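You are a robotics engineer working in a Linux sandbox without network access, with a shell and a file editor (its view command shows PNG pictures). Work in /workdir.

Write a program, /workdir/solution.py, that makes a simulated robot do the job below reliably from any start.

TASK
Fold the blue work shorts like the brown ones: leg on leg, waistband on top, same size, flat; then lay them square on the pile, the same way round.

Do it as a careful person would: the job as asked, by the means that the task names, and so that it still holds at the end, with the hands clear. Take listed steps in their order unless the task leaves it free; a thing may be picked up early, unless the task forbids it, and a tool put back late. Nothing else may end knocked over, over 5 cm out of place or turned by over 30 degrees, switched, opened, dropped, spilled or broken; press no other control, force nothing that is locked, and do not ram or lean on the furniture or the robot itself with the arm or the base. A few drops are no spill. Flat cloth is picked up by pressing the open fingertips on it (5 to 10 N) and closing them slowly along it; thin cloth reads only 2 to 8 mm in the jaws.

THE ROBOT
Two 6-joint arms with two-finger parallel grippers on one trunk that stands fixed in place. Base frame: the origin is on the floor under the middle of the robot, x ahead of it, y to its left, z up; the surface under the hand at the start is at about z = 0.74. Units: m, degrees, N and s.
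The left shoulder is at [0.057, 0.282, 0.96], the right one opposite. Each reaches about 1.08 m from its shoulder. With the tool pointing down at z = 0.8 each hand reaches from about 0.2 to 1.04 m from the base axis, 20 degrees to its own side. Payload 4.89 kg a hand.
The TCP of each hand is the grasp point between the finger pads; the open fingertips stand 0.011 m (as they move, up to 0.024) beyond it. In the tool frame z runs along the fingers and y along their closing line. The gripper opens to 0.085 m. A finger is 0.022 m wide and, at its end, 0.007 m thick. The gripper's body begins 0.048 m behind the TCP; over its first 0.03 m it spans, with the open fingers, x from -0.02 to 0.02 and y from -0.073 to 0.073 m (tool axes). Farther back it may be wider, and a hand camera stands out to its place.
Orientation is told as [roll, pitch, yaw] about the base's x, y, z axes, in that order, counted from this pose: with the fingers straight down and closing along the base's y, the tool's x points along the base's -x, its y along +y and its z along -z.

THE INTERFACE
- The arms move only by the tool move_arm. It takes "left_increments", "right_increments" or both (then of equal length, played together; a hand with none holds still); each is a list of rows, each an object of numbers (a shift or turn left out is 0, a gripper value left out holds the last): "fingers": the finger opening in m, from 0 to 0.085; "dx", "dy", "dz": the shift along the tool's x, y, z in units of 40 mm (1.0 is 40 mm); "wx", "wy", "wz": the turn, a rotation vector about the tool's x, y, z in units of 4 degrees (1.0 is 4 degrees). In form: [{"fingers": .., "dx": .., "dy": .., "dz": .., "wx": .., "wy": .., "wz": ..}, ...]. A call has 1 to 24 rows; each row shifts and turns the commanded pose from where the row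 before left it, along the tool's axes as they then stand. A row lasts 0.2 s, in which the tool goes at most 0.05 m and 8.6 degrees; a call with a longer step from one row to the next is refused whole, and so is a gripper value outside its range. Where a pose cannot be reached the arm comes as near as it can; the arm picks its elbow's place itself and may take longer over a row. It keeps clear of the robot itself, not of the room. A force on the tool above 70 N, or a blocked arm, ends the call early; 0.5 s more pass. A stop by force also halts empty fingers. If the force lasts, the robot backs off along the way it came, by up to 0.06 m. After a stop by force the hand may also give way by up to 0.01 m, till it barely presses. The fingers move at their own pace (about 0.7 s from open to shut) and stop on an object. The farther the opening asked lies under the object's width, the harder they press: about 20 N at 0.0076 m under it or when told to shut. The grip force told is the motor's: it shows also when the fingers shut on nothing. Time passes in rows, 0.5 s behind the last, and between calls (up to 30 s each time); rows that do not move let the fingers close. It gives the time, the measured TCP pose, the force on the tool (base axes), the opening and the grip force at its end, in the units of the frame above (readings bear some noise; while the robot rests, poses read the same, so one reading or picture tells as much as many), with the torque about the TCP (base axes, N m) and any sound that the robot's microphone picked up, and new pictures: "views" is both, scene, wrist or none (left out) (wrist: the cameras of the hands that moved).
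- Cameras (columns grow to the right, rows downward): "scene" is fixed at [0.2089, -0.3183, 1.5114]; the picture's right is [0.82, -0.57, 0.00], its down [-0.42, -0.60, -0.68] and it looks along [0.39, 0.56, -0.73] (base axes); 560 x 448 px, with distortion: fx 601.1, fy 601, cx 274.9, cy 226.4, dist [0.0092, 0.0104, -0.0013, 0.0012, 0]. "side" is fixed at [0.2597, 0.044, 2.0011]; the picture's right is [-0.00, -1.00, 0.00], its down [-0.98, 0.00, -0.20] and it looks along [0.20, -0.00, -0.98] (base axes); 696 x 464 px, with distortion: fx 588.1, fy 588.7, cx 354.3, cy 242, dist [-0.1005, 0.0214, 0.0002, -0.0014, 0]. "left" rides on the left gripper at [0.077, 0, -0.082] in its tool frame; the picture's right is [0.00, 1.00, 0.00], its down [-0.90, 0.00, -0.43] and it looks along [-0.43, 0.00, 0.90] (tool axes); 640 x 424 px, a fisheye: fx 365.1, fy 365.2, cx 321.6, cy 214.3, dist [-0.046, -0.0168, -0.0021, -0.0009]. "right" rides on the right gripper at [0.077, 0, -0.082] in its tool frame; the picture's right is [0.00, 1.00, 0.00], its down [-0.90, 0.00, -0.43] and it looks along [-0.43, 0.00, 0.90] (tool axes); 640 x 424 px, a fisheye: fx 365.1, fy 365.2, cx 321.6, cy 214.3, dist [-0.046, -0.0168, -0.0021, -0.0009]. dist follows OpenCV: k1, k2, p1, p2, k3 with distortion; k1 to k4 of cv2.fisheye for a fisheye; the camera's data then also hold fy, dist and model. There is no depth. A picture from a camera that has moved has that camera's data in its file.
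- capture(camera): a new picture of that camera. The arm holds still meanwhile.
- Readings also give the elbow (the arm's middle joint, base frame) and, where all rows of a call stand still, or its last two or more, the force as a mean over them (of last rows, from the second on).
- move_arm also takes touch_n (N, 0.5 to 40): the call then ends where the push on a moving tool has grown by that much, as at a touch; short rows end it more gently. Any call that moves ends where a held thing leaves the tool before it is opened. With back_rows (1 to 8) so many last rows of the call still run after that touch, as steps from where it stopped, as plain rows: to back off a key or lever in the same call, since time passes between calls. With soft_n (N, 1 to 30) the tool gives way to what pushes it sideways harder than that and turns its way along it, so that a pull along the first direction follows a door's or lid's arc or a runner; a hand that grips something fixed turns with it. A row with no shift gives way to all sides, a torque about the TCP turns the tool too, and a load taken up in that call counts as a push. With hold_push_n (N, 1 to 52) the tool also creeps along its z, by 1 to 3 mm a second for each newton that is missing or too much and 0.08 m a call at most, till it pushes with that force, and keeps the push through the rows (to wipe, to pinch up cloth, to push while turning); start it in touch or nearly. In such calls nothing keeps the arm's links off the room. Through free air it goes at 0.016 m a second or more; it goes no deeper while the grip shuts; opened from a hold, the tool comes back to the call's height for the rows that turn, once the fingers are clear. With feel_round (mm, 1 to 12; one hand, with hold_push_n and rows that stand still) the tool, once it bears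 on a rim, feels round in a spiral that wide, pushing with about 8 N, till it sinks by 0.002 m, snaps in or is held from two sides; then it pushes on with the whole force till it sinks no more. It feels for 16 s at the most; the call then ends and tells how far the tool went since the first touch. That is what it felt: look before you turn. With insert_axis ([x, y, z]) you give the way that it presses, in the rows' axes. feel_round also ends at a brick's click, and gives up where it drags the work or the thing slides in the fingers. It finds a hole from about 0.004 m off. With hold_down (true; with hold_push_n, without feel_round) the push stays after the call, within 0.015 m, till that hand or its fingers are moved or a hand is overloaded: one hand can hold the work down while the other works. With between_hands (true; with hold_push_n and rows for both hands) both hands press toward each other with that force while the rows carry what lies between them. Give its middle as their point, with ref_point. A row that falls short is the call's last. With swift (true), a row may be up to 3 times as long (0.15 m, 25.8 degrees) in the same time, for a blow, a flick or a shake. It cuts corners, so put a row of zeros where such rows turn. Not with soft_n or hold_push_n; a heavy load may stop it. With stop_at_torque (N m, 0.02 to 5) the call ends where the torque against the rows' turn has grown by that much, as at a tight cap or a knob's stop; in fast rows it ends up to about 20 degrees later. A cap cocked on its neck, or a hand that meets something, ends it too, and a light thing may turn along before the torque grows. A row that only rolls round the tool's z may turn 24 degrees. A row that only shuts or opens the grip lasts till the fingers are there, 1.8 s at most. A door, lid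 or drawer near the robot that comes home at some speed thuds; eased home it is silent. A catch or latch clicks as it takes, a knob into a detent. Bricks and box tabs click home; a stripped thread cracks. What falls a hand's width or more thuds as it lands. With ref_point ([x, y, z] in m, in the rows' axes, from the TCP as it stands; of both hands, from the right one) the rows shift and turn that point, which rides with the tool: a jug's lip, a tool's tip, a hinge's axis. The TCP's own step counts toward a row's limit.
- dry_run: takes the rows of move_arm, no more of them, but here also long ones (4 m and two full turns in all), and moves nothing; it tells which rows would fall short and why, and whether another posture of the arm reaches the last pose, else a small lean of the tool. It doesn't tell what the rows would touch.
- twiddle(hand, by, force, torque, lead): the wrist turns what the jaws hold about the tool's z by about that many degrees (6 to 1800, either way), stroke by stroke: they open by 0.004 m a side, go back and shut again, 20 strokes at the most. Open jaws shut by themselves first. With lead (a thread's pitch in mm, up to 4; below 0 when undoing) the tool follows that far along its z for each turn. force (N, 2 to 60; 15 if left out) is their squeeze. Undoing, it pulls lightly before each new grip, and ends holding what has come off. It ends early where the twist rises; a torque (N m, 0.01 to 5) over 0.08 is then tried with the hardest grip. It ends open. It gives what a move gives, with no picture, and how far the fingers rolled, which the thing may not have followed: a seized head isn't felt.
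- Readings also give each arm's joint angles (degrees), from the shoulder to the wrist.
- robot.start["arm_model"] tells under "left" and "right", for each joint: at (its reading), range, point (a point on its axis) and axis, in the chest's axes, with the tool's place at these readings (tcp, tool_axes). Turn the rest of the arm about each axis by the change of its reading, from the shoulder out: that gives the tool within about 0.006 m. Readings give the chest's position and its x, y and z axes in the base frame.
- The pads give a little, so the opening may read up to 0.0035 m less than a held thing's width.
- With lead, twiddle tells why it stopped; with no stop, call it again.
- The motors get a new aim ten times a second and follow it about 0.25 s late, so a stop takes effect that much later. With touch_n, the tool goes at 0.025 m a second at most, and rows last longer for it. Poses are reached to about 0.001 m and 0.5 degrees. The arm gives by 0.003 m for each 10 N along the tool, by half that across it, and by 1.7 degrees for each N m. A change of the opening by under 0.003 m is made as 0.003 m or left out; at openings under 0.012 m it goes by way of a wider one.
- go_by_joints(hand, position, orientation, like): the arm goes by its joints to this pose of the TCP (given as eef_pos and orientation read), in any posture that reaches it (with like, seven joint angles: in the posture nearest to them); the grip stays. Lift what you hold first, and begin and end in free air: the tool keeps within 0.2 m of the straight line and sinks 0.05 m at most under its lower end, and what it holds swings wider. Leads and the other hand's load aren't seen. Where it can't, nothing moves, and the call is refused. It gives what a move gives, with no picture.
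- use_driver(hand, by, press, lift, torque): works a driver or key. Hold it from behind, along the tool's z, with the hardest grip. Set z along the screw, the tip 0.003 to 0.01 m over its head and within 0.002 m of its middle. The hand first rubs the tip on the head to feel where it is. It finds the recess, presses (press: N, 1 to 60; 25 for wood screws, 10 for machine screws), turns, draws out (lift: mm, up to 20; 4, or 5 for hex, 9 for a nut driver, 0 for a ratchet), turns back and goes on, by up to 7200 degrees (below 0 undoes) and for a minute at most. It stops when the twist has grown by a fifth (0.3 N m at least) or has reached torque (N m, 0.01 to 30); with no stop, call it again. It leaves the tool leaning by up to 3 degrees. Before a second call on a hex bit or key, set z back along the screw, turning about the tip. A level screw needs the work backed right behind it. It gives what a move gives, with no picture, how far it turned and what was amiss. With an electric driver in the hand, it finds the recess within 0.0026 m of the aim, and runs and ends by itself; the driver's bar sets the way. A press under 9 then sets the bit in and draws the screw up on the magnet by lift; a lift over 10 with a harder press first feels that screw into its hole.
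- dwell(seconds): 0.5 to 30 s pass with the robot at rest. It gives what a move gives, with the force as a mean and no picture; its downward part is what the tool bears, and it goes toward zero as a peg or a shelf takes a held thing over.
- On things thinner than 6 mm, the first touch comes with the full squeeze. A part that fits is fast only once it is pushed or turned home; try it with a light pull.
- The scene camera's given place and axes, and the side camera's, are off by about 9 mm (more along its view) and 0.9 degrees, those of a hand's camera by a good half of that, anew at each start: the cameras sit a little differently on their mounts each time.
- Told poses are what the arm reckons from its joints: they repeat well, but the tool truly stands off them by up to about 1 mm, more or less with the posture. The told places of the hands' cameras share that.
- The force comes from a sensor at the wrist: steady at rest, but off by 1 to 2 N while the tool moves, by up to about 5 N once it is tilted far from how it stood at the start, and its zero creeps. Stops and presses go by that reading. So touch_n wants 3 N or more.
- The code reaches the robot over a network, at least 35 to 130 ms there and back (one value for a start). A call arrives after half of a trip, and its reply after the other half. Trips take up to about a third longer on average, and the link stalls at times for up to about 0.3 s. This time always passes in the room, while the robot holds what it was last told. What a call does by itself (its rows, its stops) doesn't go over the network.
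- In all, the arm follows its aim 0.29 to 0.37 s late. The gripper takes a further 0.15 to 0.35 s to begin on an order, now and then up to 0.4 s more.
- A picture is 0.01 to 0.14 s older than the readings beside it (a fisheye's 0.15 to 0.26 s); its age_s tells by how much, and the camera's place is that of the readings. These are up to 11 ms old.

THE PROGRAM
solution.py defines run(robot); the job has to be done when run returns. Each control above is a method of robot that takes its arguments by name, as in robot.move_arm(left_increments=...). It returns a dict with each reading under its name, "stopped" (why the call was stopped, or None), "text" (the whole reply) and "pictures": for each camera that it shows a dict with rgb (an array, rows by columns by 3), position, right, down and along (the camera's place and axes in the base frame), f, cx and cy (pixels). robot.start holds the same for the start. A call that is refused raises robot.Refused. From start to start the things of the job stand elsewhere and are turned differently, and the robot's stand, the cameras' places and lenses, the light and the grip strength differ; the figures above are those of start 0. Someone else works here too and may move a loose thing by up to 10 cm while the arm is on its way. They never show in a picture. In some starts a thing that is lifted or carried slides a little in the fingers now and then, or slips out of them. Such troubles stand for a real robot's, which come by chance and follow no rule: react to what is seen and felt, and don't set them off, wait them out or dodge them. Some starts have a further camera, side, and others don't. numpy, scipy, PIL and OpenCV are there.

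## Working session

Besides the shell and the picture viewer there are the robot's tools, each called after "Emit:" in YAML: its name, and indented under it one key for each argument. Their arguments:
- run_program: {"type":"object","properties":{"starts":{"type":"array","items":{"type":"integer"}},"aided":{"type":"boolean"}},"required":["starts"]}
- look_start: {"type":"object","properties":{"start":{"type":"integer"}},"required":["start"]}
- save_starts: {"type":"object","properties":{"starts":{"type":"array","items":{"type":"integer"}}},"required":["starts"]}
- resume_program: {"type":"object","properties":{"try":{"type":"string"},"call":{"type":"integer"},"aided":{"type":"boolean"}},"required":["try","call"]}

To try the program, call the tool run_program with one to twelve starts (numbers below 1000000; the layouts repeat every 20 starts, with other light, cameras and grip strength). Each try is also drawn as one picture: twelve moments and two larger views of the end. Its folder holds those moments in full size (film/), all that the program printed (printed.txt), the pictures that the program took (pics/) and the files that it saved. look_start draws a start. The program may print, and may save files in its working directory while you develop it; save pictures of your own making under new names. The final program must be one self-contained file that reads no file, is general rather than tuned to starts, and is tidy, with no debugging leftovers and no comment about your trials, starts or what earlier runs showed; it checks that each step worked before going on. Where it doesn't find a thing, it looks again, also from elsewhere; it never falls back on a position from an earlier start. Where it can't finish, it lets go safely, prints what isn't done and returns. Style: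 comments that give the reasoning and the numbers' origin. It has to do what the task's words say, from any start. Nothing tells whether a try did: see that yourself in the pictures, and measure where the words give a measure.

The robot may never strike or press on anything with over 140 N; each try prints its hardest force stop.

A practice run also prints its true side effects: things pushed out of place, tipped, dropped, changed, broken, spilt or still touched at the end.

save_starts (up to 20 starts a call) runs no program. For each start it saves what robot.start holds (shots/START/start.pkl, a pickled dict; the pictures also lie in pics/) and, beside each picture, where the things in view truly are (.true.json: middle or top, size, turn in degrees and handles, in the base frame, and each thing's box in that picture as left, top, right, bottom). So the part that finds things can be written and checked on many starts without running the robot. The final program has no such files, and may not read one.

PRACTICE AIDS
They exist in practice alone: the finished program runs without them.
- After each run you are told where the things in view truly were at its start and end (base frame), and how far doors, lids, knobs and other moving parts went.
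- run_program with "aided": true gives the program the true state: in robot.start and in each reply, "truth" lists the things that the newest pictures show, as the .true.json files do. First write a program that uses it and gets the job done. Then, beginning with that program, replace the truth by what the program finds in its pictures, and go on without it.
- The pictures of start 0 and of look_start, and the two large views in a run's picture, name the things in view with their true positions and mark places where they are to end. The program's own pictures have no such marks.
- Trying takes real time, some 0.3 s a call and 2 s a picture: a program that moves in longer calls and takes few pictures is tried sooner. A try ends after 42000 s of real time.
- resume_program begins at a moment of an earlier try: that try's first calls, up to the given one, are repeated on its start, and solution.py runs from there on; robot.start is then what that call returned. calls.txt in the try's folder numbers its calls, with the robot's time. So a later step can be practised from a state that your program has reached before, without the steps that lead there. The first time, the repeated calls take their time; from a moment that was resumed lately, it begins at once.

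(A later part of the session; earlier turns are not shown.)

```bash
cd /workdir && ls -la . work runs && wc -l work/*.py && cat work/main.py
```

```text
.:
total 40
drwxr-xr-x  7 agent agent 4096 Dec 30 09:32 .
drwxr-xr-x 22 root  root  4096 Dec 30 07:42 ..
drwxr-xr-x  2 agent agent 4096 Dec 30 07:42 pics
drwxr-xr-x 29 agent agent 4096 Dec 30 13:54 runs
drwxr-xr-x 22 agent agent 4096 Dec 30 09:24 shots
-rw-r--r--  1 agent agent 8979 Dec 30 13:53 solution.py
drwxr-xr-x  3 agent agent 4096 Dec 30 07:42 start0
drwxr-xr-x  2 agent agent 4096 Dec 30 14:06 work

runs:
total 116
drwxr-xr-x 29 agent agent 4096 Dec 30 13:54 .
drwxr-xr-x  7 agent agent 4096 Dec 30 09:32 ..
drwxr-xr-x  3 agent agent 4096 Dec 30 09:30 002_start1
drwxr-xr-x  4 agent agent 4096 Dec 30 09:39 003_start0
drwxr-xr-x  4 agent agent 4096 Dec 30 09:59 004_start2
drwxr-xr-x  4 agent agent 4096 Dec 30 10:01 004_start7
drwxr-xr-x  4 agent agent 4096 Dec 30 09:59 004_start8
drwxr-xr-x  4 agent agent 4096 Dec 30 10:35 005_start0
drwxr-xr-x  4 agent agent 4096 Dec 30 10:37 005_start14
drwxr-xr-x  4 agent agent 4096 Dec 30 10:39 005_start2
drwxr-xr-x  4 agent agent 4096 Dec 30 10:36 005_start4
drwxr-xr-x  4 agent agent 4096 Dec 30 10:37 005_start7
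drwxr-xr-x  4 agent agent 4096 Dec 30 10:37 005_start8
drwxr-xr-x  4 agent agent 4096 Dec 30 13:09 006_start0
drwxr-xr-x  4 agent agent 4096 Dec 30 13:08 006_start1
drwxr-xr-x  4 agent agent 4096 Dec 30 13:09 006_start13
drwxr-xr-x  4 agent agent 4096 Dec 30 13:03 006_start14
drwxr-xr-x  4 agent agent 4096 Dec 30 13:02 006_start15
drwxr-xr-x  4 agent agent 4096 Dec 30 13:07 006_start17
drwxr-xr-x  4 agent agent 4096 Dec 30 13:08 006_start19
drwxr-xr-x  4 agent agent 4096 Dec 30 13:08 006_start2
drwxr-xr-x  4 agent agent 4096 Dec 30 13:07 006_start4
drwxr-xr-x  4 agent agent 4096 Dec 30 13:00 006_start5
drwxr-xr-x  4 agent agent 4096 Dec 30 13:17 006_start7
drwxr-xr-x  4 agent agent 4096 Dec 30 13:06 006_start8
drwxr-xr-x  4 agent agent 4096 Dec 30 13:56 007_start0
drwxr-xr-x  4 agent agent 4096 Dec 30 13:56 007_start1
drwxr-xr-x  4 agent agent 4096 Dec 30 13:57 007_start2
drwxr-xr-x  4 agent agent 4096 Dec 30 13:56 007_start3

work:
total 16376
drwxr-xr-x 2 agent agent    4096 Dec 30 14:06 .
drwxr-xr-x 7 agent agent    4096 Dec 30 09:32 ..
-rw-r--r-- 1 agent agent    1713 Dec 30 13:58 an1.py
-rw-r--r-- 1 agent agent     375 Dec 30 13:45 cam.py
-rw-r--r-- 1 agent agent     884 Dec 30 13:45 chk.py
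-rw-r--r-- 1 agent agent    1796 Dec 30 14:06 dbg.py
-rw-r--r-- 1 agent agent    1853 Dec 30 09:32 e1.py
-rw-r--r-- 1 agent agent    2561 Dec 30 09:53 e2.py
-rw-r--r-- 1 agent agent    3496 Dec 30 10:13 e3.py
-rw-r--r-- 1 agent agent    4709 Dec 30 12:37 e4.py
-rw-r--r-- 1 agent agent    3573 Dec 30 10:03 kin.py
-rw-r--r-- 1 agent agent    2275 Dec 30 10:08 kin2.py
-rw-r--r-- 1 agent agent    1048 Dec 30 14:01 lay.pkl
-rw-r--r-- 1 agent agent    5558 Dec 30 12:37 lib.py
-rw-r--r-- 1 agent agent 2880153 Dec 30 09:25 m_left.png
-rw-r--r-- 1 agent agent 2870318 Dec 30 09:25 m_right.png
-rw-r--r-- 1 agent agent 3074843 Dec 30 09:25 m_scene.png
-rw-r--r-- 1 agent agent 3118313 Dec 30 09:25 m_side.png
-rw-r--r-- 1 agent agent   34730 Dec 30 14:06 main.py
-rw-r--r-- 1 agent agent     609 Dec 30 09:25 mont.py
-rw-r--r-- 1 agent agent    1197 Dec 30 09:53 o1.py
-rw-r--r-- 1 agent agent    1670 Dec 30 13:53 p1.py
-rw-r--r-- 1 agent agent 2124148 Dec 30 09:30 pile.png
-rw-r--r-- 1 agent agent    1198 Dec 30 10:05 scan1.py
-rw-r--r-- 1 agent agent    1722 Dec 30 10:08 scan2.py
-rw-r--r-- 1 agent agent     463 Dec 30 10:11 scan3.py
-rw-r--r-- 1 agent agent    1538 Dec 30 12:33 scan4.py
-rw-r--r-- 1 agent agent    1855 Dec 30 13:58 scan5.py
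-rw-r--r-- 1 agent agent    1144 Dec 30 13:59 scan6.py
-rw-r--r-- 1 agent agent    2097 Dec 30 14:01 scan7.py
-rw-r--r-- 1 agent agent     907 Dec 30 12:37 sum.py
-rw-r--r-- 1 agent agent     569 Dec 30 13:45 sum2.py
-rw-r--r-- 1 agent agent 2519631 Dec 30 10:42 t.png
-rw-r--r-- 1 agent agent     749 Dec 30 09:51 tile.py
-rw-r--r-- 1 agent agent     395 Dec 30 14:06 variants.py
-rw-r--r-- 1 agent agent    1088 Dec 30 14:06 vis1.py
-rw-r--r-- 1 agent agent     945 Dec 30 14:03 zoom.py
   25 work/an1.py
    8 work/cam.py
   13 work/chk.py
   23 work/dbg.py
   27 work/e1.py
   38 work/e2.py
   46 work/e3.py
   77 work/e4.py
   58 work/kin.py
   31 work/kin2.py
  100 work/lib.py
  701 work/main.py
   12 work/mont.py
   22 work/o1.py
   23 work/p1.py
   25 work/scan1.py
   27 work/scan2.py
    8 work/scan3.py
   29 work/scan4.py
   33 work/scan5.py
   20 work/scan6.py
   33 work/scan7.py
   14 work/sum.py
    9 work/sum2.py
   14 work/tile.py
    4 work/variants.py
   17 work/vis1.py
   14 work/zoom.py
 1451 total
"""Fold the blue shorts like the brown ones and lay them on the pile.

1. The hand cameras look straight down and give the outlines of shorts and pile.
2. Both hands pinch the left side seam, lay that leg on the other and smooth it.
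3. Both hands pinch all layers one pile length below the waistband and lift.
   The legs swing in under the waist part, and the packet is set down flat.
4. It is then drawn onto the pile, waistband first, and looked at.

Cloth is described in its own frame: u runs from hem to waistband, v to the left.
Lengths are in m, angles in degrees, forces in N.
"""
import itertools
import math

import cv2
import numpy as np
from scipy.spatial.transform import Rotation, Slerp

HANDS = ("left", "right")
UP = np.array([0.0, 0.0, 1.0])
DOWN = np.diag([-1.0, 1.0, -1.0])  # the tool's axes at orientation [0, 0, 0]
OPEN = 0.085
FINGER_WIDTH, FINGER_THICKNESS = 0.022, 0.007

TABLE = 0.74    # as given; the first pinch feels the exact height
LAYER = 0.004   # one leg: two plies of 2 mm
PACKET = 4 * LAYER
PILE_HEIGHT = 2 * PACKET

EDGE_OPENING = 0.038   # fold 1: what lies beyond the pinch turns back, so gather little  
EDGE_INSET = 0.006     # the outer fingertip just stands on the cloth
EDGE_FORCE = 10.0
EDGE_SHORT = 0.010
STACK_OPENING = 0.07   # fold 2: wide enough to draw the lower leg up as well
STACK_FORCE = 13.0     # lighter fingers skim the top leg, much heavier ones cannot slide
STACK_LEAN = 20.0      # the wrists lean apart, as they would meet 0.2 m from each other
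STROKE_HEIGHT = 0.010  # just over two layers: a stroke meets only what stands up
V = {}  #DBG


class Trouble(Exception):
    """A step did not work."""


# ---------------------------------------------------------------- geometry

def turn(axis, angle):
    return Rotation.from_euler(axis, angle, degrees=True).as_matrix()


def attitude(yaw=0.0, ahead=0.0, left=0.0, spin=0.0):
    """Tool axes: spun about the fingers, which lean left and ahead in a frame turned by yaw."""
    return turn("z", yaw) @ turn("y", -ahead) @ turn("x", left) @ turn("z", spin) @ DOWN


def finger_reach(opening):
    """How far the fingertips stand beyond the TCP: 0.024 shut, 0.011 open, on a 57 mm link."""
    swing = max(opening / 2 - 0.006, 0.0)
    return 0.024 - 0.057 + math.sqrt(0.057 ** 2 - swing ** 2)


def toe_offset(axes, opening=0.0):
    """From the TCP to the toe, the middle between the fingertips' lowest edges."""
    side = np.clip(axes[2, 0] / 0.1, -1, 1)
    return axes[:, 2] * finger_reach(opening) - axes[:, 0] * side * FINGER_WIDTH / 2


def toe_at(point, axes, opening=0.0):
    """The tool pose that puts the toe at this point."""
    return point - toe_offset(axes, opening), axes


# ---------------------------------------------------------------- room for the arms

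def arm_links(hand, tcp, along):
    """Capsules (end, end, radius) round an arm, and its elbow's bend, for arrays of poses.

    The lengths are those between the joint axes in robot.start["arm_model"].
    """
    side = 1 if hand == "left" else -1
    upper, fore = 0.425, 0.392
    wrist = tcp - 0.242 * along
    base = np.array([0.06, 0.42 * side, 0.96]) + 0 * wrist
    dx, dy = (wrist - base)[..., 0], (wrist - base)[..., 1]
    pan = np.arctan2(dy, dx) + side * np.arcsin(np.minimum(0.134 / np.hypot(dx, dy), 1))
    out = np.stack([np.cos(pan), np.sin(pan), 0 * pan], -1)
    across = np.cross(UP, out)
    inward = -side * across
    neck = np.cross(along, across)
    neck /= np.linalg.norm(neck, axis=-1, keepdims=True)
    knuckle = wrist - 0.1 * neck
    far, high = ((knuckle - base) * out).sum(-1), (knuckle - base)[..., 2]
    span = np.hypot(far, high)
    bend = np.arccos(np.clip((span ** 2 - upper ** 2 - fore ** 2) / (2 * upper * fore), -1, 1))
    rise = np.arctan2(high, far) + np.arctan2(fore * np.sin(bend), upper + fore * np.cos(bend))
    elbow = base + upper * (np.cos(rise)[..., None] * out + np.sin(rise)[..., None] * UP)
    fore_end = knuckle - 0.127 * inward
    return [(base, base + 0.155 * inward, 0.062),
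            (base + 0.138 * inward, elbow + 0.138 * inward, 0.056),
            (elbow + 0.165 * inward, elbow, 0.062),
            (elbow, fore_end, 0.042),
            (fore_end - 0.025 * inward, knuckle, 0.042),
            (knuckle - 0.025 * neck, wrist, 0.042),
            (wrist - 0.025 * along, tcp - 0.1 * along, 0.042),
            (tcp - 0.1 * along, tcp - 0.04 * along, 0.055)], np.degrees(bend)


def capsule_gap(one, other):
    def dot(a, b):
        return (a * b).sum(-1)

    u, v, w = one[1] - one[0], other[1] - other[0], one[0] - other[0]
    uu, uv, vv, uw, vw = dot(u, u), dot(u, v), dot(v, v), dot(u, w), dot(v, w)
    s = np.clip((uv * vw - vv * uw) / np.maximum(uu * vv - uv * uv, 1e-12), 0, 1)
    t = np.clip((uv * s + vw) / vv, 0, 1)
    s = np.clip((uv * t - uw) / uu, 0, 1)
    return np.linalg.norm(w + s[..., None] * u - t[..., None] * v, axis=-1) - one[2] - other[2]


def room(paths):
    """For each two-handed path, the least room that the arms have along it.

    The robot halts at about 0.03 m of it, and at elbow bends outside 5 to 157 degrees;
    the bends are scaled to count alike.
    """
    links, gaps = {}, []
    for hand in HANDS:
        tcp = np.array([[p for p, _ in path[hand]] for path in paths])
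        along = np.array([[axes[:, 2] for _, axes in path[hand]] for path in paths])
        links[hand], bend = arm_links(hand, tcp, along)
        gaps += [0.03 + 0.003 * (bend - 5), 0.03 + 0.006 * (157 - bend)]
        gaps += [capsule_gap(a, b) + 0.015 for a in links[hand][:2] for b in links[hand][4:]]
    gaps += [capsule_gap(a, b) for a in links["left"][3:] for b in links["right"]]
    return np.min(gaps, axis=(0, 2))


def best_choice(choices, path_of, cost_of):
    """The cheapest choice that leaves 0.06 m of room; failing that, the roomiest."""
    rooms = room([path_of(*choice) for choice in choices])
    costs = np.array([cost_of(*choice) for choice in choices])
    best = int(np.argmax(np.minimum(rooms, 0.06) - 1e-4 * costs))
    note("plan", choice=choices[best], room=rooms[best])  #DBG
    if rooms[best] < 0.025:
        raise Trouble("the arms cannot reach there together")
    return choices[best]


# ---------------------------------------------------------------- seeing

CELL = 0.002
GRID_X, GRID_Y = np.arange(0.05, 1.1, CELL), np.arange(-1.0, 0.75, CELL)
GRID = np.stack(np.meshgrid(GRID_X, GRID_Y, indexing="ij"), -1)
FINGER_ROW = 250  # the hand's own fingers stay below this row of its picture
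TINT = 0.22       # half way across an edge from the table to either cloth, in log(blue / red)


def fisheye(picture, points):
    """Columns and rows at which a hand camera shows these points."""
    ray = points - np.asarray(picture["position"])
    x, y, z = (ray @ np.asarray(picture[axis]) for axis in ("right", "down", "along"))
    radius = np.hypot(x, y) + 1e-9
    angle = np.minimum(np.arctan2(radius, z), 1.3)
    scale = angle * np.polyval([*picture["dist"][::-1], 1.0], angle ** 2) / radius
    return picture["cx"] + picture["f"] * x * scale, picture["cy"] + picture["fy"] * y * scale


def tint_of(rgb):
    return np.log((rgb[..., 2] + 4.0) / (rgb[..., 0] + 4.0))


def mount_error(picture):
    """How far the camera sits to the right of its told place, from where it sees the open pads."""
    band = cv2.GaussianBlur(picture["rgb"].max(-1).astype(np.float32), (0, 0), 1.2)[305:345]
    step = np.gradient(np.log(band + 10), axis=1)
    middle = round(picture["cx"])
    near, far = 85, 150  # the pads' inner edges lie about 120 columns from the middle
    left = middle - near - np.argmax(step[:, middle - near:middle - far:-1], axis=1)
    right = middle + near + np.argmin(step[:, middle + near:middle + far], axis=1)
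    columns = np.median(left + right) / 2 - picture["cx"]
    return float(np.clip(-columns * 0.125 / picture["f"], -0.01, 0.01))  # pads 0.125 m away


class Camera:
    """A hand camera, with the table's colour as its white and its sideways error taken out."""

    def __init__(self, picture):
        self.shift = mount_error(picture)
        rgb = picture["rgb"][:FINGER_ROW].reshape(-1, 3).astype(float)
        bright = rgb.min(1)
        self.white = np.median(tint_of(rgb[bright >= np.percentile(bright, 75)]))

    def top_view(self, pictures, height):
        """Tint and brightness of each cell at this height, from the picture most nearly above it."""
        points = np.dstack([GRID, np.full(GRID.shape[:2], height)])
        rgb, best = np.full(points.shape, np.nan), np.full(GRID.shape[:2], np.inf)
        for picture in pictures:
            column, row = fisheye(picture, points - self.shift * np.asarray(picture["right"]))
            off = np.linalg.norm(GRID - picture["position"][:2], axis=-1)
            use = (row > 2) & (row < FINGER_ROW) & (abs(column - picture["cx"]) < 280) & (off < best)
            smooth = cv2.GaussianBlur(picture["rgb"], (0, 0), 0.8)
            seen = cv2.remap(smooth, column.astype(np.float32), row.astype(np.float32), cv2.INTER_LINEAR)
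            rgb[use], best[use] = seen[use], off[use]
        return tint_of(rgb) - self.white, rgb.sum(-1)


def disc(radius):
    return cv2.getStructuringElement(cv2.MORPH_ELLIPSE, (2 * round(radius / CELL) + 1,) * 2)


def patches(mask):
    """The filled patches of a mask that are big enough for a garment, largest first."""
    mask = cv2.morphologyEx(mask.astype(np.uint8), cv2.MORPH_CLOSE, disc(0.004))
    mask = cv2.morphologyEx(mask, cv2.MORPH_OPEN, disc(0.004))
    rims, _ = cv2.findContours(mask, cv2.RETR_EXTERNAL, cv2.CHAIN_APPROX_NONE)
    rims = sorted(rims, key=cv2.contourArea, reverse=True)
    return [cv2.drawContours(np.zeros_like(mask), [rim], 0, 1, -1) > 0
            for rim in rims if cv2.contourArea(rim) * CELL ** 2 > 0.02]


def rim_of(mask):
    return mask & ~(cv2.erode(mask.astype(np.uint8), disc(CELL)) > 0)


def cut_off(mask, tint):
    """Whether a patch runs out of the pictures."""
    return np.isnan(tint[cv2.dilate(mask.astype(np.uint8), disc(0.006)) > 0]).any()


class Outline:
    """A garment seen from above, in a frame at the middle of its bounding rectangle."""

    def __init__(self, mask, yaw=None):
        self.mask, self.points = mask, GRID[mask]
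        self.area = mask.sum() * CELL ** 2
        self.yaw = self.edge_direction() if yaw is None else yaw
        self.axes = turn("z", self.yaw)
        own = self.points @ self.axes[:2, :2]
< truncated lines 350-542 >
...re, 0.16, self.table + LAYER)
        return Outline(mask).facing(lambda o, u, v: (u < -0.3 * o.length) & (abs(v) < 0.02))

    def find_pile(self, centre, spread, area):
        """The pile's top, about as big as area; its empty corner lies right of the waistband."""
        def pick(view):
            tint, light = view(self.table + PILE_HEIGHT)
            found = [m for m in patches(tint < -TINT) if m.sum() * CELL ** 2 < 1.6 * area]
            found.sort(key=lambda m: (cut_off(m, tint), np.linalg.norm(GRID[m].mean(0) - centre)))
            if not found:
                return None, tint
            # The sides of the pile and the rim of the lower pair are in shade.
            lit = found[0] & (light > 0.8 * np.nanmedian(light[found[0]]))
            return next(iter(patches(lit)), found[0]), tint

        mask = self.find("right", centre, spread, pick, "the pile")
        return Outline(mask).facing(lambda o, u, v: (u > o.length / 2 - 0.05) & (v < 0.08 - o.width / 2))

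    def edge_error(self, hand, shorts, u):
        """By how much the left edge lies farther out than thought, seen from close; None if moved."""
        tint, _ = self.cameras[hand].top_view([self.arms.now["pictures"][hand]], self.table + LAYER)
        edge = shorts.point(u, shorts.sides(u)[1], 0)[:2]
        near = ~np.isnan(tint) & (np.linalg.norm(GRID - edge, axis=-1) < 0.07)
        unlike = (near & ((tint > TINT) != shorts.mask)).astype(np.uint8)
        if cv2.erode(unlike, disc(0.008)).any():
            return None
        own = (GRID - shorts.centre) @ shorts.axes[:2, :2]
        strip = near & (abs(own[..., 0] - u + 0.005) < 0.01)
        if not strip.any():
            return 0.0
        along = np.ptp(own[strip][:, 0]) + CELL
        return float(((tint[strip] > TINT).sum() - shorts.mask[strip].sum()) * CELL ** 2 / along)

    # -- first fold

    def arc(self, shorts, starts, leans, sways, steps):
        """Toe paths from the left side to the mirrored places on the right.

        The arch is 0.65 as high as the leg is wide and rather pointed: a circle would
        pull the lower leg along, a flat path would crease the upper one.
        """
        paths = {}
        for hand in HANDS:
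            u, v = starts[hand]
            paths[hand] = []
            for t in np.linspace(0, 1, steps + 1):
                s = t / 2 + (1 - math.cos(math.pi * t)) / 4
                c = 1 - 2 * s
                z = 0.65 * v * max(1 - abs(c) ** 1.3, 0) ** (1 / 1.3) + LAYER + PACKET * s
                axes = turn("z", shorts.yaw) @ turn("x", sways[hand] * (1 - c * c)) @ attitude(ahead=leans[hand])
                paths[hand].append(toe_at(shorts.point(u, v * c + EDGE_SHORT * s, self.table + z), axes))
        return paths

    def plan_legs(self, shorts):
        """Where and how to grip: the left hand near the hem, the right one near the waistband."""
        def starts(below_waist):
            us = {"left": 0.035 - shorts.length / 2, "right": shorts.length / 2 - below_waist}
            return {h: (u, shorts.sides(u)[1] - EDGE_INSET - EDGE_OPENING) for h, u in us.items()}

        options = {below: starts(below) for below in (0.025, 0.05, 0.075)}

        def path_of(below, lean_left, lean_right, sway):
            return self.arc(shorts, options[below], {"left": lean_left, "right": lean_right},
                            {"left": sway, "right": 0}, 8)

        choices = list(itertools.product(options, range(-25, 6, 5), range(-10, 41, 5), (0, -15, -30)))
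        below, left, right, sway = best_choice(
            choices, path_of, lambda below, a, b, sway: 1000 * below + (abs(a) + abs(b) + abs(sway)) / 5)
        return {h: options[below][h][0] for h in HANDS}, {"left": left, "right": right}, {"left": sway, "right": 0}

    def stroke_end(self, shorts, pile, u, half_span):
        """How far right the toe may go at u: just past the edge, but short of the pile."""
        edge = shorts.sides(u)[0]
        own = (pile.points - shorts.centre) @ shorts.axes[:2, :2]
        beside = own[abs(own[:, 0] - u) < 0.03, 1]
        wanted = edge - half_span
        return max(wanted, beside.max() + half_span + 0.012) if len(beside) else wanted

    def stroke(self, shorts, pile, us, axes):
        """Shut fingers smooth the upper leg outward, which unrolls a turned-back edge."""
        def at(hand, v, z):
            return toe_at(shorts.point(us[hand], v, self.table + z), axes[hand])

        paths = {}
        for hand, u in us.items():
            start, end = shorts.sides(u)[0] + 0.1, self.stroke_end(shorts, pile, u, FINGER_THICKNESS)
            paths[hand] = [at(hand, start, STROKE_HEIGHT), at(hand, end, STROKE_HEIGHT), at(hand, end, 0.08)]
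        self.arms.follow({h: [at(h, shorts.sides(u)[0] + 0.1, 0.07)] * 3 for h, u in us.items()}, fingers=0.0)
        self.arms.follow(paths, step=0.02)
        note("stroked", arms=self.arms, shots=1)  #DBG
        if V.get("pat") and len(us) == 2:  #DBG
            self.arms.follow({h: [at(h, shorts.sides(u)[0] + 0.010, 0.06), at(h, shorts.sides(u)[0] + 0.010, 0.009)] for h, u in us.items()}, step=0.025)  #DBG
            self.arms.send({h: [{}] * 5 for h in us}, hold_push_n=V["pat"])  #DBG
            self.arms.shift(us, 0.07 * UP, step=0.025)  #DBG
            note("patted", arms=self.arms, shots=1)  #DBG

    def fold_legs(self, shorts, pile):
        """Lays the left leg on the right one. False if the shorts are not yet in the fingers."""
        arms = self.arms
        us, leans, sways = self.plan_legs(shorts)
        axes = {hand: attitude(shorts.yaw, ahead=leans[hand]) for hand in HANDS}
        vs = {hand: shorts.sides(us[hand])[1] - EDGE_INSET - EDGE_OPENING / 2 for hand in HANDS}
        errors = {}
        for hand in HANDS:  # the left one first, as the right arm crosses in front of it
            above = shorts.point(us[hand], vs[hand], self.table) - 0.075 * axes[hand][:, 2]
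            hover = toe_at(above, axes[hand], EDGE_OPENING)
            if not arms.follow({hand: [(hover[0] + 0.05 * UP, hover[1])] + [hover] * 3},
                               fingers=EDGE_OPENING, views="wrist"):
                raise Trouble("a hand did not get to the side seam")
            errors[hand] = self.edge_error(hand, shorts, us[hand])
        note("hover", arms=arms, errors=errors)  #DBG
        if None in errors.values():
            return False
        grips = {h: (shorts.point(us[h], vs[h] + errors[h], self.table + LAYER), axes[h]) for h in HANDS}
        # The tool follows the closing, so that the inner finger keeps the leg in place.
        slide = shorts.axes @ [0, -(EDGE_OPENING - 0.008) / 2, 0]
        if not arms.pinch(grips, EDGE_OPENING, EDGE_FORCE, slide):
            arms.release(EDGE_OPENING)
            return False
        note("pinched", arms=arms, table=[arms.toe(h)[2] for h in HANDS], shots=1)  #DBG

        # From here on the places are told as the close look found them.
        shorts.centre = shorts.centre + shorts.axes[:2, 1] * np.mean(list(errors.values()))
        paths = self.arc(shorts, {hand: shorts.locate(arms.toe(hand)) for hand in HANDS}, leans, sways, 22)
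        arrived = arms.follow({hand: path[1:] for hand, path in paths.items()}, step=0.048)
        note("arc", arms=arms, shots=1)  #DBG
        if not arrived or not all(arms.holds(hand) for hand in HANDS):
            raise Trouble("the leg did not get across")

        # Going on outward with loose fingers unrolls the strip that was in the pinch.
        loose, paths = 0.03, {}
        for hand in HANDS:
            u, v = shorts.locate(arms.toe(hand))
            end = min(self.stroke_end(shorts, pile, u, loose / 2 + FINGER_THICKNESS), v)
            way = [(v, LAYER + PACKET)] + [(max(v - 0.012, end), STROKE_HEIGHT)] * 2 + [(end, STROKE_HEIGHT), (end, 0.08)]
            paths[hand] = [toe_at(shorts.point(u, w, self.table + z), axes[hand], loose) for w, z in way]
        arms.follow(paths, fingers=loose, step=0.012)
        note("swept", arms=arms, shots=1)  #DBG
        self.stroke(shorts, pile, us, axes)
        arms.go({"left": self.REST})
        self.stroke(shorts, pile, {"right": 0.0}, {"right": attitude(shorts.yaw)})
        return True

    # -- second fold and laying down

    @staticmethod
    def stack_axes(hand, yaw, ahead=0.0):
        """Jaws closing along u, with the wrists leaning apart."""
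        return attitude(yaw, ahead, -STACK_LEAN if hand == "left" else STACK_LEAN, spin=-90)

    def drape(self, place, top, hold, hang):
        """Plans the way from where the waistband touches down to where the fold ends.

        hold gives each toe's (u, v) on the laid packet, hang the cloth below the toes.
        """
        def path_of(start, first, last):
            paths = {}
            for hand, (u, v) in hold.items():
                high, low = top + hang, top + PACKET + LAYER
                way = [(start, high + 0.04, first)]
                way += [(start + (u - start) * t, high + (low - high) * t, first + (last - first) * t)
                        for t in np.linspace(0, 1, 5)]
                paths[hand] = [toe_at(place(w, v, z), self.stack_axes(hand, place.yaw, ahead)) for w, z, ahead in way]
            return paths

        # Starting a little beyond the far edge, the packet is drawn taut at the end.
        ideal = hold["left"][0] + hang + 0.01
        choices = list(itertools.product(ideal - np.arange(0, 0.07, 0.02), range(0, 61, 10), range(-40, 21, 5)))
        return path_of(*best_choice(choices, path_of, lambda start, first, last: (
            2000 * (ideal - start) + abs(first - 20) / 5 + abs(last - 15) / 2)))

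    def carry(self, paths, **options):
        if not self.arms.follow(paths, **options) or not all(self.arms.holds(hand) for hand in HANDS):
            raise Trouble("the shorts did not stay in both hands all the way")

    def lay(self, place, top, hold, hang):
        arms = self.arms
        paths = self.drape(place, top, hold, hang)
        rise = {hand: paths[hand][0][0][2] - arms.pose(hand)[0][2] for hand in HANDS}
        # Rising toward the waistband, the cloth peels off the table instead of being dragged.
        self.carry({h: [(arms.pose(h)[0] + rise[h] * UP + self.onward * 0.1, self.stack_axes(h, self.yaw, 10))] for h in HANDS}, step=0.03)
        note("lifted", arms=arms, shots=2)  #DBG
        self.carry({hand: path[:1] for hand, path in paths.items()}, step=0.03, twist=4)
        note("over", arms=arms, shots=2)  #DBG
        self.carry({hand: path[1:] for hand, path in paths.items()}, step=0.025)
        note("laid", arms=arms, shots=1)  #DBG

    def run(self):
        arms = self.arms
        shorts = self.find_shorts((0.54, 0.08))
        arms.go({"left": self.REST})
        self.stage = "find the pile"
        pile = self.find_pile((0.48, -0.46), 0.13, shorts.area / 3)
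        note("found", arms=arms, shorts=shorts, pile=pile)  #DBG

        self.stage = "lay leg on leg"
        for _ in range(4):
            if self.fold_legs(shorts, pile):
                break
            arms.shift(HANDS, 0.1 * UP)
            arms.go({"right": (np.array([0.55, -0.35, 1.05]), DOWN)})
            shorts = self.find_shorts(shorts.centre)
        else:
            raise Trouble("the fingers did not catch the side seam")

        self.stage = "fold the legs under the waist"
        pile = self.find_pile(pile.centre, 0.08, shorts.area / 3)
        middle = shorts.point(0, -shorts.width / 4, 0)[:2]
        half = Outline(self.find_blue("right", middle, 0.08, self.table + 2 * LAYER), shorts.yaw)
        note("half", arms=arms, half=half, pile=pile, shots=2)  #DBG
        u = half.length / 2 - pile.length - V.get("extra", 0.004)
        right, left = half.sides(u)[0], half.width / 2
        vs = {"left": left - 0.04, "right": right + 0.033}
        grips = {h: (half.point(u, vs[h], self.table + 3 * LAYER), self.stack_axes(h, half.yaw)) for h in HANDS}
        for hand in ("right", "left"):
            arms.go({hand: toe_at(grips[hand][0] + 0.06 * UP, grips[hand][1], STACK_OPENING)}, fingers=STACK_OPENING)
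        if not arms.pinch(grips, STACK_OPENING, STACK_FORCE):
            raise Trouble("the fingers did not catch the shorts for the second fold")
        note("pinched2", arms=arms, shots=1)  #DBG
        hang = half.length / 2 - u - STACK_OPENING / 2 + 0.006
        slack = {"left": -0.001, "right": 0.001}
        hold = {h: (pile.length / 2 - hang, half.locate(arms.toe(h))[1] + slack[h]) for h in HANDS}
        self.onward, self.yaw = half.axes[:, 0], half.yaw

        class Place:
            def __init__(s, centre, yaw):
                s.centre, s.yaw = np.array(centre), yaw

            def __call__(s, u, v, z):
                return np.append(s.centre, z) + turn("z", s.yaw) @ [u, v, 0.0]

        mode = V.get("mode", "direct")
        if mode != "direct":
            spot = Place([0.58, half.centre[1] + 0.06], half.yaw)
            self.lay(spot, self.table, hold, hang)
        if mode == "repick":
            arms.release()
            arms.go({"left": self.REST})
            packet = Outline(self.find_blue("right", spot.centre, 0.08, self.table + PACKET), half.yaw)
            note("packet", arms=arms, packet=packet, shots=2)  #DBG
            W, d, ahead = V["W3"], V["d3"], V["a3"]
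            u = -packet.length / 2 + d - W / 2
            right, left = packet.sides(-packet.length / 2 + d)[0], packet.width / 2
            vs = {"left": left - 0.045, "right": right + 0.033}
            z = self.table + PACKET + 0.004 - W / 2 * math.sin(math.radians(ahead))
            grips = {h: (packet.point(u, vs[h], z), self.stack_axes(h, half.yaw, ahead)) for h in HANDS}
            for hand in ("right", "left"):
                arms.go({hand: toe_at(grips[hand][0] + 0.06 * UP, grips[hand][1], W)}, fingers=W)
            slide = turn("z", half.yaw) @ turn("y", -ahead) @ [(W - 0.012) / 2 * V["s3"], 0, 0]
            if not arms.pinch(grips, W, V["F3"], slide):
                raise Trouble("no repick")
            note("pinched3", arms=arms, shots=1)  #DBG
            hang = packet.length / 2 - (u + W / 2) + 0.006
            hold = {h: (packet.length / 2 - hang, packet.locate(arms.toe(h))[1] + slack[h]) for h in HANDS}
        self.stage = "lay them on the pile"
        self.lay(Place(pile.centre, pile.yaw), self.table + PILE_HEIGHT, hold, hang)
        arms.release()
        note("released", arms=arms, shots=1)  #DBG
        arms.go({"left": self.REST})
        laid = Outline(self.find_blue("right", pile.centre, 0.08, self.table + PILE_HEIGHT + PACKET), pile.yaw)
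        note("done", arms=arms, laid=laid, pile=pile, shots=2)  #DBG


def run(robot):
    setup(robot)  #DBG
    job = Job(robot)
    try:
        job.run()
    except (Trouble, robot.Refused) as trouble:
        print(f"Not done: could not {job.stage} ({trouble}).")
        note("trouble", arms=job.arms, why=str(trouble), shots=2)  #DBG
        job.arms.release()
```

```bash
cd /workdir && cat work/dbg.py work/variants.py work/sum.py work/cam.py work/tile.py
```

```text
import json, time
STARTS={0:(0.6939,0.2731),1:(0.6283,0.2895),2:(0.5982,0.2788),3:(0.5271,0.4109),4:(0.5044,0.3116),5:(0.5563,0.2639),6:(0.5354,0.3783),7:(0.4976,0.2579),8:(0.7184,0.3392),9:(0.5138,0.303),10:(0.5472,0.3207),11:(0.4791,0.3695),12:(0.5002,0.3448),13:(0.6248,0.3194),14:(0.6616,0.4165),15:(0.5022,0.2509),16:(0.6201,0.3722),17:(0.6624,0.4007),18:(0.6663,0.4212),19:(0.5864,0.2561)}
T0=time.time(); SHOTS=True; LOG='log.jsonl'
def setup(robot):
    p=np.array(robot.start['left_eef_pos'][:2])
    k=min(STARTS,key=lambda k:np.linalg.norm(np.array(STARTS[k])-p))
    V.clear(); V.update(VARIANTS.get(k,{})); globals().update({a:b for a,b in V.items() if a.isupper()})
    note('start',k=k,v=V,truth=robot.start.get('truth'))
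def note(tag,arms=None,shots=0,**kw):
    d=dict(tag=tag,real=round(time.time()-T0),stop=None)
    for k,x in kw.items(): d[k]=dict(c=x.centre,yaw=x.yaw,L=x.length,W=x.width,A=x.area) if isinstance(x,Outline) else x
    if arms:
        l=arms.now; truth=l.get('truth') or []
        if shots and SHOTS:
            for c in (['scene'],['scene','side'])[shots-1]:
                try: r=arms.robot.capture(camera=c); truth=(r.get('truth') or [])+truth
                except arms.robot.Refused: pass
        d.update(t=l['time_s'],stop=l['stopped'] if tag=='call' else None,blue=next((t for t in truth if 'blue' in t['name']),None),brown=[t for t in truth if 'brown' in t['name']])
        if tag=='call': d['text']=[s for s in l['text'].split('\n') if not s.startswith(('left_','right_','chest','time_s'))][:3]
        for h in HANDS: d[h]=dict(p=l[h+'_eef_pos'],o=l[h+'_orientation'],F=l[h+'_contact_force'],gap=l[h+'_finger_gap'],grip=l[h+'_finger_force'])
    with open(LOG,'a') as f: f.write(json.dumps(d,default=lambda x:np.asarray(x).tolist())+'\n')
R=dict(mode='repick',W3=0.055,d3=0.04,a3=14,s3=1,F3=8)
VARIANTS={0:dict(R),3:dict(R,s3=0,pat=10),9:dict(R,W3=0.065,d3=0.05,F3=12),12:dict(R,a3=0,W3=0.05,d3=0.045,s3=0.5,F3=12,pat=25),13:dict(R,W3=0.05,d3=0.03,a3=18,F3=5),
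 1:dict(mode='hold',pat=10),10:dict(mode='hold',EDGE_INSET=0.002),18:dict(mode='hold',pat=25),
 14:dict(),17:dict(pat=10),7:dict(EDGE_OPENING=0.03),11:dict(EDGE_FORCE=7.0)}
import sys,json,glob,numpy as np
np.set_printoptions(precision=3,suppress=True,linewidth=200)
tags=sys.argv[1].split(',')
for d in sys.argv[2:]:
    f=glob.glob(d+'/**/log.jsonl',recursive=True)
    if not f: print(d,'no log'); continue
    L=[json.loads(l) for l in open(f[0])]
    print(d.split('/')[-1],' '.join(f'{k}={x}' for k,x in L[0].get('v',{}).items()) if 'v' in tags else '')
    for l in L:
        if l['tag'] in tags or l['stop']:
            s=f"  [{l['n']}] {l['tag']:12s} gap {l['left']['gap']*1000:.1f} {l['right']['gap']*1000:.1f} Fz {l['left']['F'][2]:.0f} {l['right']['F'][2]:.0f}"
            if l.get('blue'):
                oc=np.array(l['blue']['own_corners']); s+=f" hemd {np.round((oc[1]-oc[0])*1000).astype(int)} waistd {np.round((oc[2]-oc[3])*1000).astype(int)} rhem {oc[0][:2]} neck {np.array(l['blue']['neck'])} top {l['blue']['top_z']}"
            print(s,l['stop'] or '')
import sys; sys.path.insert(0,'/workdir/work')
from lib import *
import glob
def load(f):
    c=json.load(open(f[:-4]+'.json')); c['rgb']=cv2.imread(f)[...,::-1].copy()
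    for k in('position','right','down','along'): c[k]=np.array(c[k])
    c.setdefault('fy',c['f']); return c
def log(d): return [json.loads(l) for l in open(glob.glob(d+'/**/log.jsonl',recursive=True)[0])]
import sys, cv2, numpy as np
# tile.py out cols width files...
out,cols,w=sys.argv[1],int(sys.argv[2]),int(sys.argv[3]); ims=[]
for f in sys.argv[4:]:
    crop=None
    if '@' in f: f,c=f.split('@'); crop=[int(v) for v in c.split(',')]
    im=cv2.imread(f)
    if crop: im=im[crop[1]:crop[3],crop[0]:crop[2]]
    im=cv2.resize(im,(w,int(im.shape[0]*w/im.shape[1])),interpolation=cv2.INTER_AREA if w<im.shape[1] else cv2.INTER_CUBIC)
    cv2.putText(im,f.split('/')[-1][:-4],(4,14),0,0.5,(0,0,255),1); ims.append(im)
h=max(i.shape[0] for i in ims)
ims=[np.pad(i,((0,h-i.shape[0]),(0,0),(0,0))) for i in ims]
while len(ims)%cols: ims.append(np.zeros_like(ims[0]))
cv2.imwrite(out,np.vstack([np.hstack(ims[i:i+cols]) for i in range(0,len(ims),cols)]))
```

```bash
cd /workdir && sed -n 228,440p work/main.py
```

```text
class Outline:
    """A garment seen from above, in a frame at the middle of its bounding rectangle."""

    def __init__(self, mask, yaw=None):
        self.mask, self.points = mask, GRID[mask]
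        self.area = mask.sum() * CELL ** 2
        self.yaw = self.edge_direction() if yaw is None else yaw
        self.axes = turn("z", self.yaw)
        own = self.points @ self.axes[:2, :2]
        low, high = np.percentile(own, [0.05, 99.95], axis=0)
        self.length, self.width = high - low + CELL
        self.centre = self.axes[:2, :2] @ (low + high) / 2
        self.own = own - (low + high) / 2

    def edge_direction(self):
        """The turn, within 45 degrees, at which most of the rim runs along or across."""
        rim = GRID[rim_of(self.mask)]
        rim = rim + np.random.default_rng(0).uniform(-CELL / 2, CELL / 2, rim.shape)  # hides the grid

        def lined_up(yaw):
            own = np.sort(rim @ turn("z", yaw)[:2, :2], axis=0)
            return sum((np.searchsorted(c, c + 0.004) - np.arange(len(c))).sum() for c in own.T)

        return float(max(np.arange(-45, 45, 0.25), key=lined_up))

    def facing(self, emptiness):
        """This outline turned by the quarter turns that make a given part of it the emptiest."""
        turns = [Outline(self.mask, self.yaw + quarter) for quarter in (0, 90, -90, 180)]
        return min(turns, key=lambda outline: emptiness(outline, *outline.own.T).sum())

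    def point(self, u, v, z):
        return np.append(self.centre, z) + self.axes @ [u, v, 0.0]

    def locate(self, point):
        return (point[:2] - self.centre) @ self.axes[:2, :2]

    def sides(self, u):
        """The right and the left edge at u."""
        v = self.own[abs(self.own[:, 0] - u) < 0.004, 1]
        if not len(v):
            raise Trouble("no cloth where it should lie")
        return v.min(), v.max()


# ---------------------------------------------------------------- moving

class Arms:
    def __init__(self, robot):
        self.robot, self.now = robot, robot.start

    def pose(self, hand):
        axes = turn("xyz", self.now[hand + "_orientation"]) @ DOWN
        return np.array(self.now[hand + "_eef_pos"], float), axes

    def toe(self, hand):
        tcp, axes = self.pose(hand)
        return tcp + toe_offset(axes, self.gap(hand))

    def gap(self, hand):
        return self.now[hand + "_finger_gap"]

    def holds(self, hand):
        """Pinched cloth reads from 2 mm for one ply to 12 mm for both legs."""
        return 0.0012 < self.gap(hand) < 0.02

    def send(self, rows, **options):
        self.now = self.robot.move_arm(**{h + "_increments": r for h, r in rows.items()}, **options)
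        note("call", arms=self, options=options, rows=len(next(iter(rows.values()))))  #DBG

    @staticmethod
    def row(shift, twist=(0, 0, 0), fingers=None):
        """A row from a shift in m and a turn in degrees, both in the tool's axes."""
        values = [*np.divide(shift, 0.04), *np.divide(twist, 4.0)]
        row = dict(zip(("dx", "dy", "dz", "wx", "wy", "wz"), map(float, values)))
        return row if fingers is None else {**row, "fingers": float(fingers)}

    def follow(self, paths, fingers=None, step=0.045, twist=8.0, **options):
        """Takes each hand through its poses, in step with the other. True if they arrived."""
        last = {hand: self.pose(hand) for hand in paths}
        rows = {hand: [] for hand in paths}
        for goals in zip(*paths.values()):
            legs = {h: (p - last[h][0], Rotation.from_matrix([last[h][1], axes]))
                    for h, (p, axes) in zip(paths, goals)}
            count = max(math.ceil(max(np.linalg.norm(shift) / step,
                                      math.degrees((ends[0].inv() * ends[1]).magnitude()) / twist, 1))
                        for shift, ends in legs.values())
            for hand, (shift, ends) in legs.items():
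                steps = Slerp([0, count], ends)(range(count + 1))
                for i in range(count):
                    back = steps[i].inv()
                    spin = (back * steps[i + 1]).as_rotvec(degrees=True)
                    rows[hand].append(self.row(back.apply(shift / count), spin, fingers))
            last = dict(zip(paths, goals))
        total = len(rows[hand])
        for part in np.array_split(range(total), math.ceil(total / 24)):
            self.send({hand: [rows[hand][i] for i in part] for hand in rows}, **options)
            if self.now["stopped"]:
                return False
        # A call that runs out of room ends early without a stop, so compare with the goal.
        return all(np.linalg.norm(self.pose(hand)[0] - last[hand][0]) < 0.012 for hand in paths)

    def go(self, goals, **options):
        """A straight move that has to arrive; it is taken up again once after an early end."""
        for _ in range(2):
            if self.follow({hand: [goal] for hand, goal in goals.items()}, **options):
                return
        raise Trouble("a hand did not get where it was sent")

    def shift(self, hands, by, **options):
        self.go({hand: (self.pose(hand)[0] + by, self.pose(hand)[1]) for hand in hands}, **options)

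    def pinch(self, grips, opening, force, slide=(0, 0, 0)):
        """Presses the open fingertips on the cloth and shuts them along it, while the tool slides.

        grips gives each hand's toe and axes. True if both hands then hold cloth.
        """
        self.go({h: toe_at(p + 0.003 * UP, axes, opening) for h, (p, axes) in grips.items()},
                fingers=opening, step=0.03)
        widths = np.linspace(opening, 0.004, round(opening / 0.008) + 1)
        rows = {}
        for hand, (_, axes) in grips.items():
            rows[hand] = [{}] * 5  # a second for the push to build up
            for before, width in zip(widths, widths[1:]):
                # The fingers grow longer as they shut; the push control takes up the rest.
                back = 0.7 * (finger_reach(width) - finger_reach(before))
                shift = axes.T @ slide / (len(widths) - 1) - [0, 0, back]
                rows[hand].append(self.row(shift, fingers=width))
            rows[hand].append({"fingers": 0.0})
        self.send(rows, hold_push_n=force)
        if self.now["stopped"] or any(self.gap(hand) > 0.016 for hand in grips):
            self.send({hand: [{"fingers": 0.0}] * 3 for hand in grips}, hold_push_n=force / 2)
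        return all(self.holds(hand) for hand in grips)

    def release(self, opening=0.05):
        """Opens, rising by as much as a leaning hand's lower finger sinks, and lifts clear."""
        paths = {}
        for hand in HANDS:
            tcp, axes = self.pose(hand)
            paths[hand] = [(tcp + UP * abs(axes[2, 1]) * opening / 2, axes)] * 4
        self.follow(paths, fingers=opening)
        note("opened", arms=self, shots=1)  #DBG
        self.shift(HANDS, 0.08 * UP, step=0.02)


# ---------------------------------------------------------------- the job

class Job:
    # The left camera's long side lies across the table. The right hand looks with the spin
    # that it has for the second fold, and always from the same height, so that its errors
    # cancel between shorts and pile.
    VIEW = {"left": attitude(ahead=-12), "right": attitude(left=12, spin=-90)}
    REST = (np.array([0.45, 0.33, 1.05]), DOWN)  # the left hand, out of the right one's way

    def __init__(self, robot):
        self.robot, self.arms = robot, Arms(robot)
        self.cameras, self.table = {}, TABLE
        self.stage = "find the shorts"

    # -- looking

    def look(self, hand, centre, spread):
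        """Two pictures from 0.48 m up, each of a strip 0.34 m wide, to either side of a centre."""
        axes = self.VIEW[hand]
        across = np.array([1.0, 0, 0]) if hand == "left" else np.array([0, 1.0, 0])
        camera = axes @ [0.077, 0, -0.082]
        spots = [np.append(centre, TABLE + 0.48) + across * s * spread - camera for s in (-1, 1)]
        pictures = []
        for spot in sorted(spots, key=lambda p: np.linalg.norm(p - self.arms.pose(hand)[0])):
            # The rows of rest let the fingers open and make up for the picture's age.
            self.arms.follow({hand: [(spot, axes)] * 3}, fingers=OPEN, views="wrist")
            pictures.append(self.arms.now["pictures"][hand])
        if hand not in self.cameras:
            self.cameras[hand] = Camera(pictures[0])
        return pictures

    def find(self, hand, centre, spread, pick, what):
        """Looks for a patch that pick accepts; looks again over it if it is cut off, or round about."""
        others = [np.add(centre, step) for step in ((0.1, 0), (-0.08, 0), (0, 0.15), (0, -0.15))]
        for _ in range(6):
            mask, tint = pick(self.cameras_view(hand, centre, spread))
            if mask is not None and not cut_off(mask, tint):
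                return mask
            if mask is None and not others:
                break
            centre = others.pop(0) if mask is None else GRID[mask].mean(0)
            spread = min(spread + 0.03, 0.16)
        raise Trouble("could not see " + what)

    def cameras_view(self, hand, centre, spread):
        pictures = self.look(hand, centre, spread)
        return lambda height: self.cameras[hand].top_view(pictures, height)

    def find_blue(self, hand, centre, spread, height):
        def pick(view):
            tint, _ = view(height)
            return next(iter(patches(tint > TINT)), None), tint

        return self.find(hand, centre, spread, pick, "the blue shorts")

    def find_shorts(self, centre):
        """The flat shorts; the gap between the legs tells the hem from the waistband."""
        mask = self.find_blue("left", centre, 0.16, self.table + LAYER)
        return Outline(mask).facing(lambda o, u, v: (u < -0.3 * o.length) & (abs(v) < 0.02))

    def find_pile(self, centre, spread, area):
        """The pile's top, about as big as area; its empty corner lies right of the waistband."""
        def pick(view):
            tint, light = view(self.table + PILE_HEIGHT)
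            found = [m for m in patches(tint < -TINT) if m.sum() * CELL ** 2 < 1.6 * area]
            found.sort(key=lambda m: (cut_off(m, tint), np.linalg.norm(GRID[m].mean(0) - centre)))
            if not found:
                return None, tint
```

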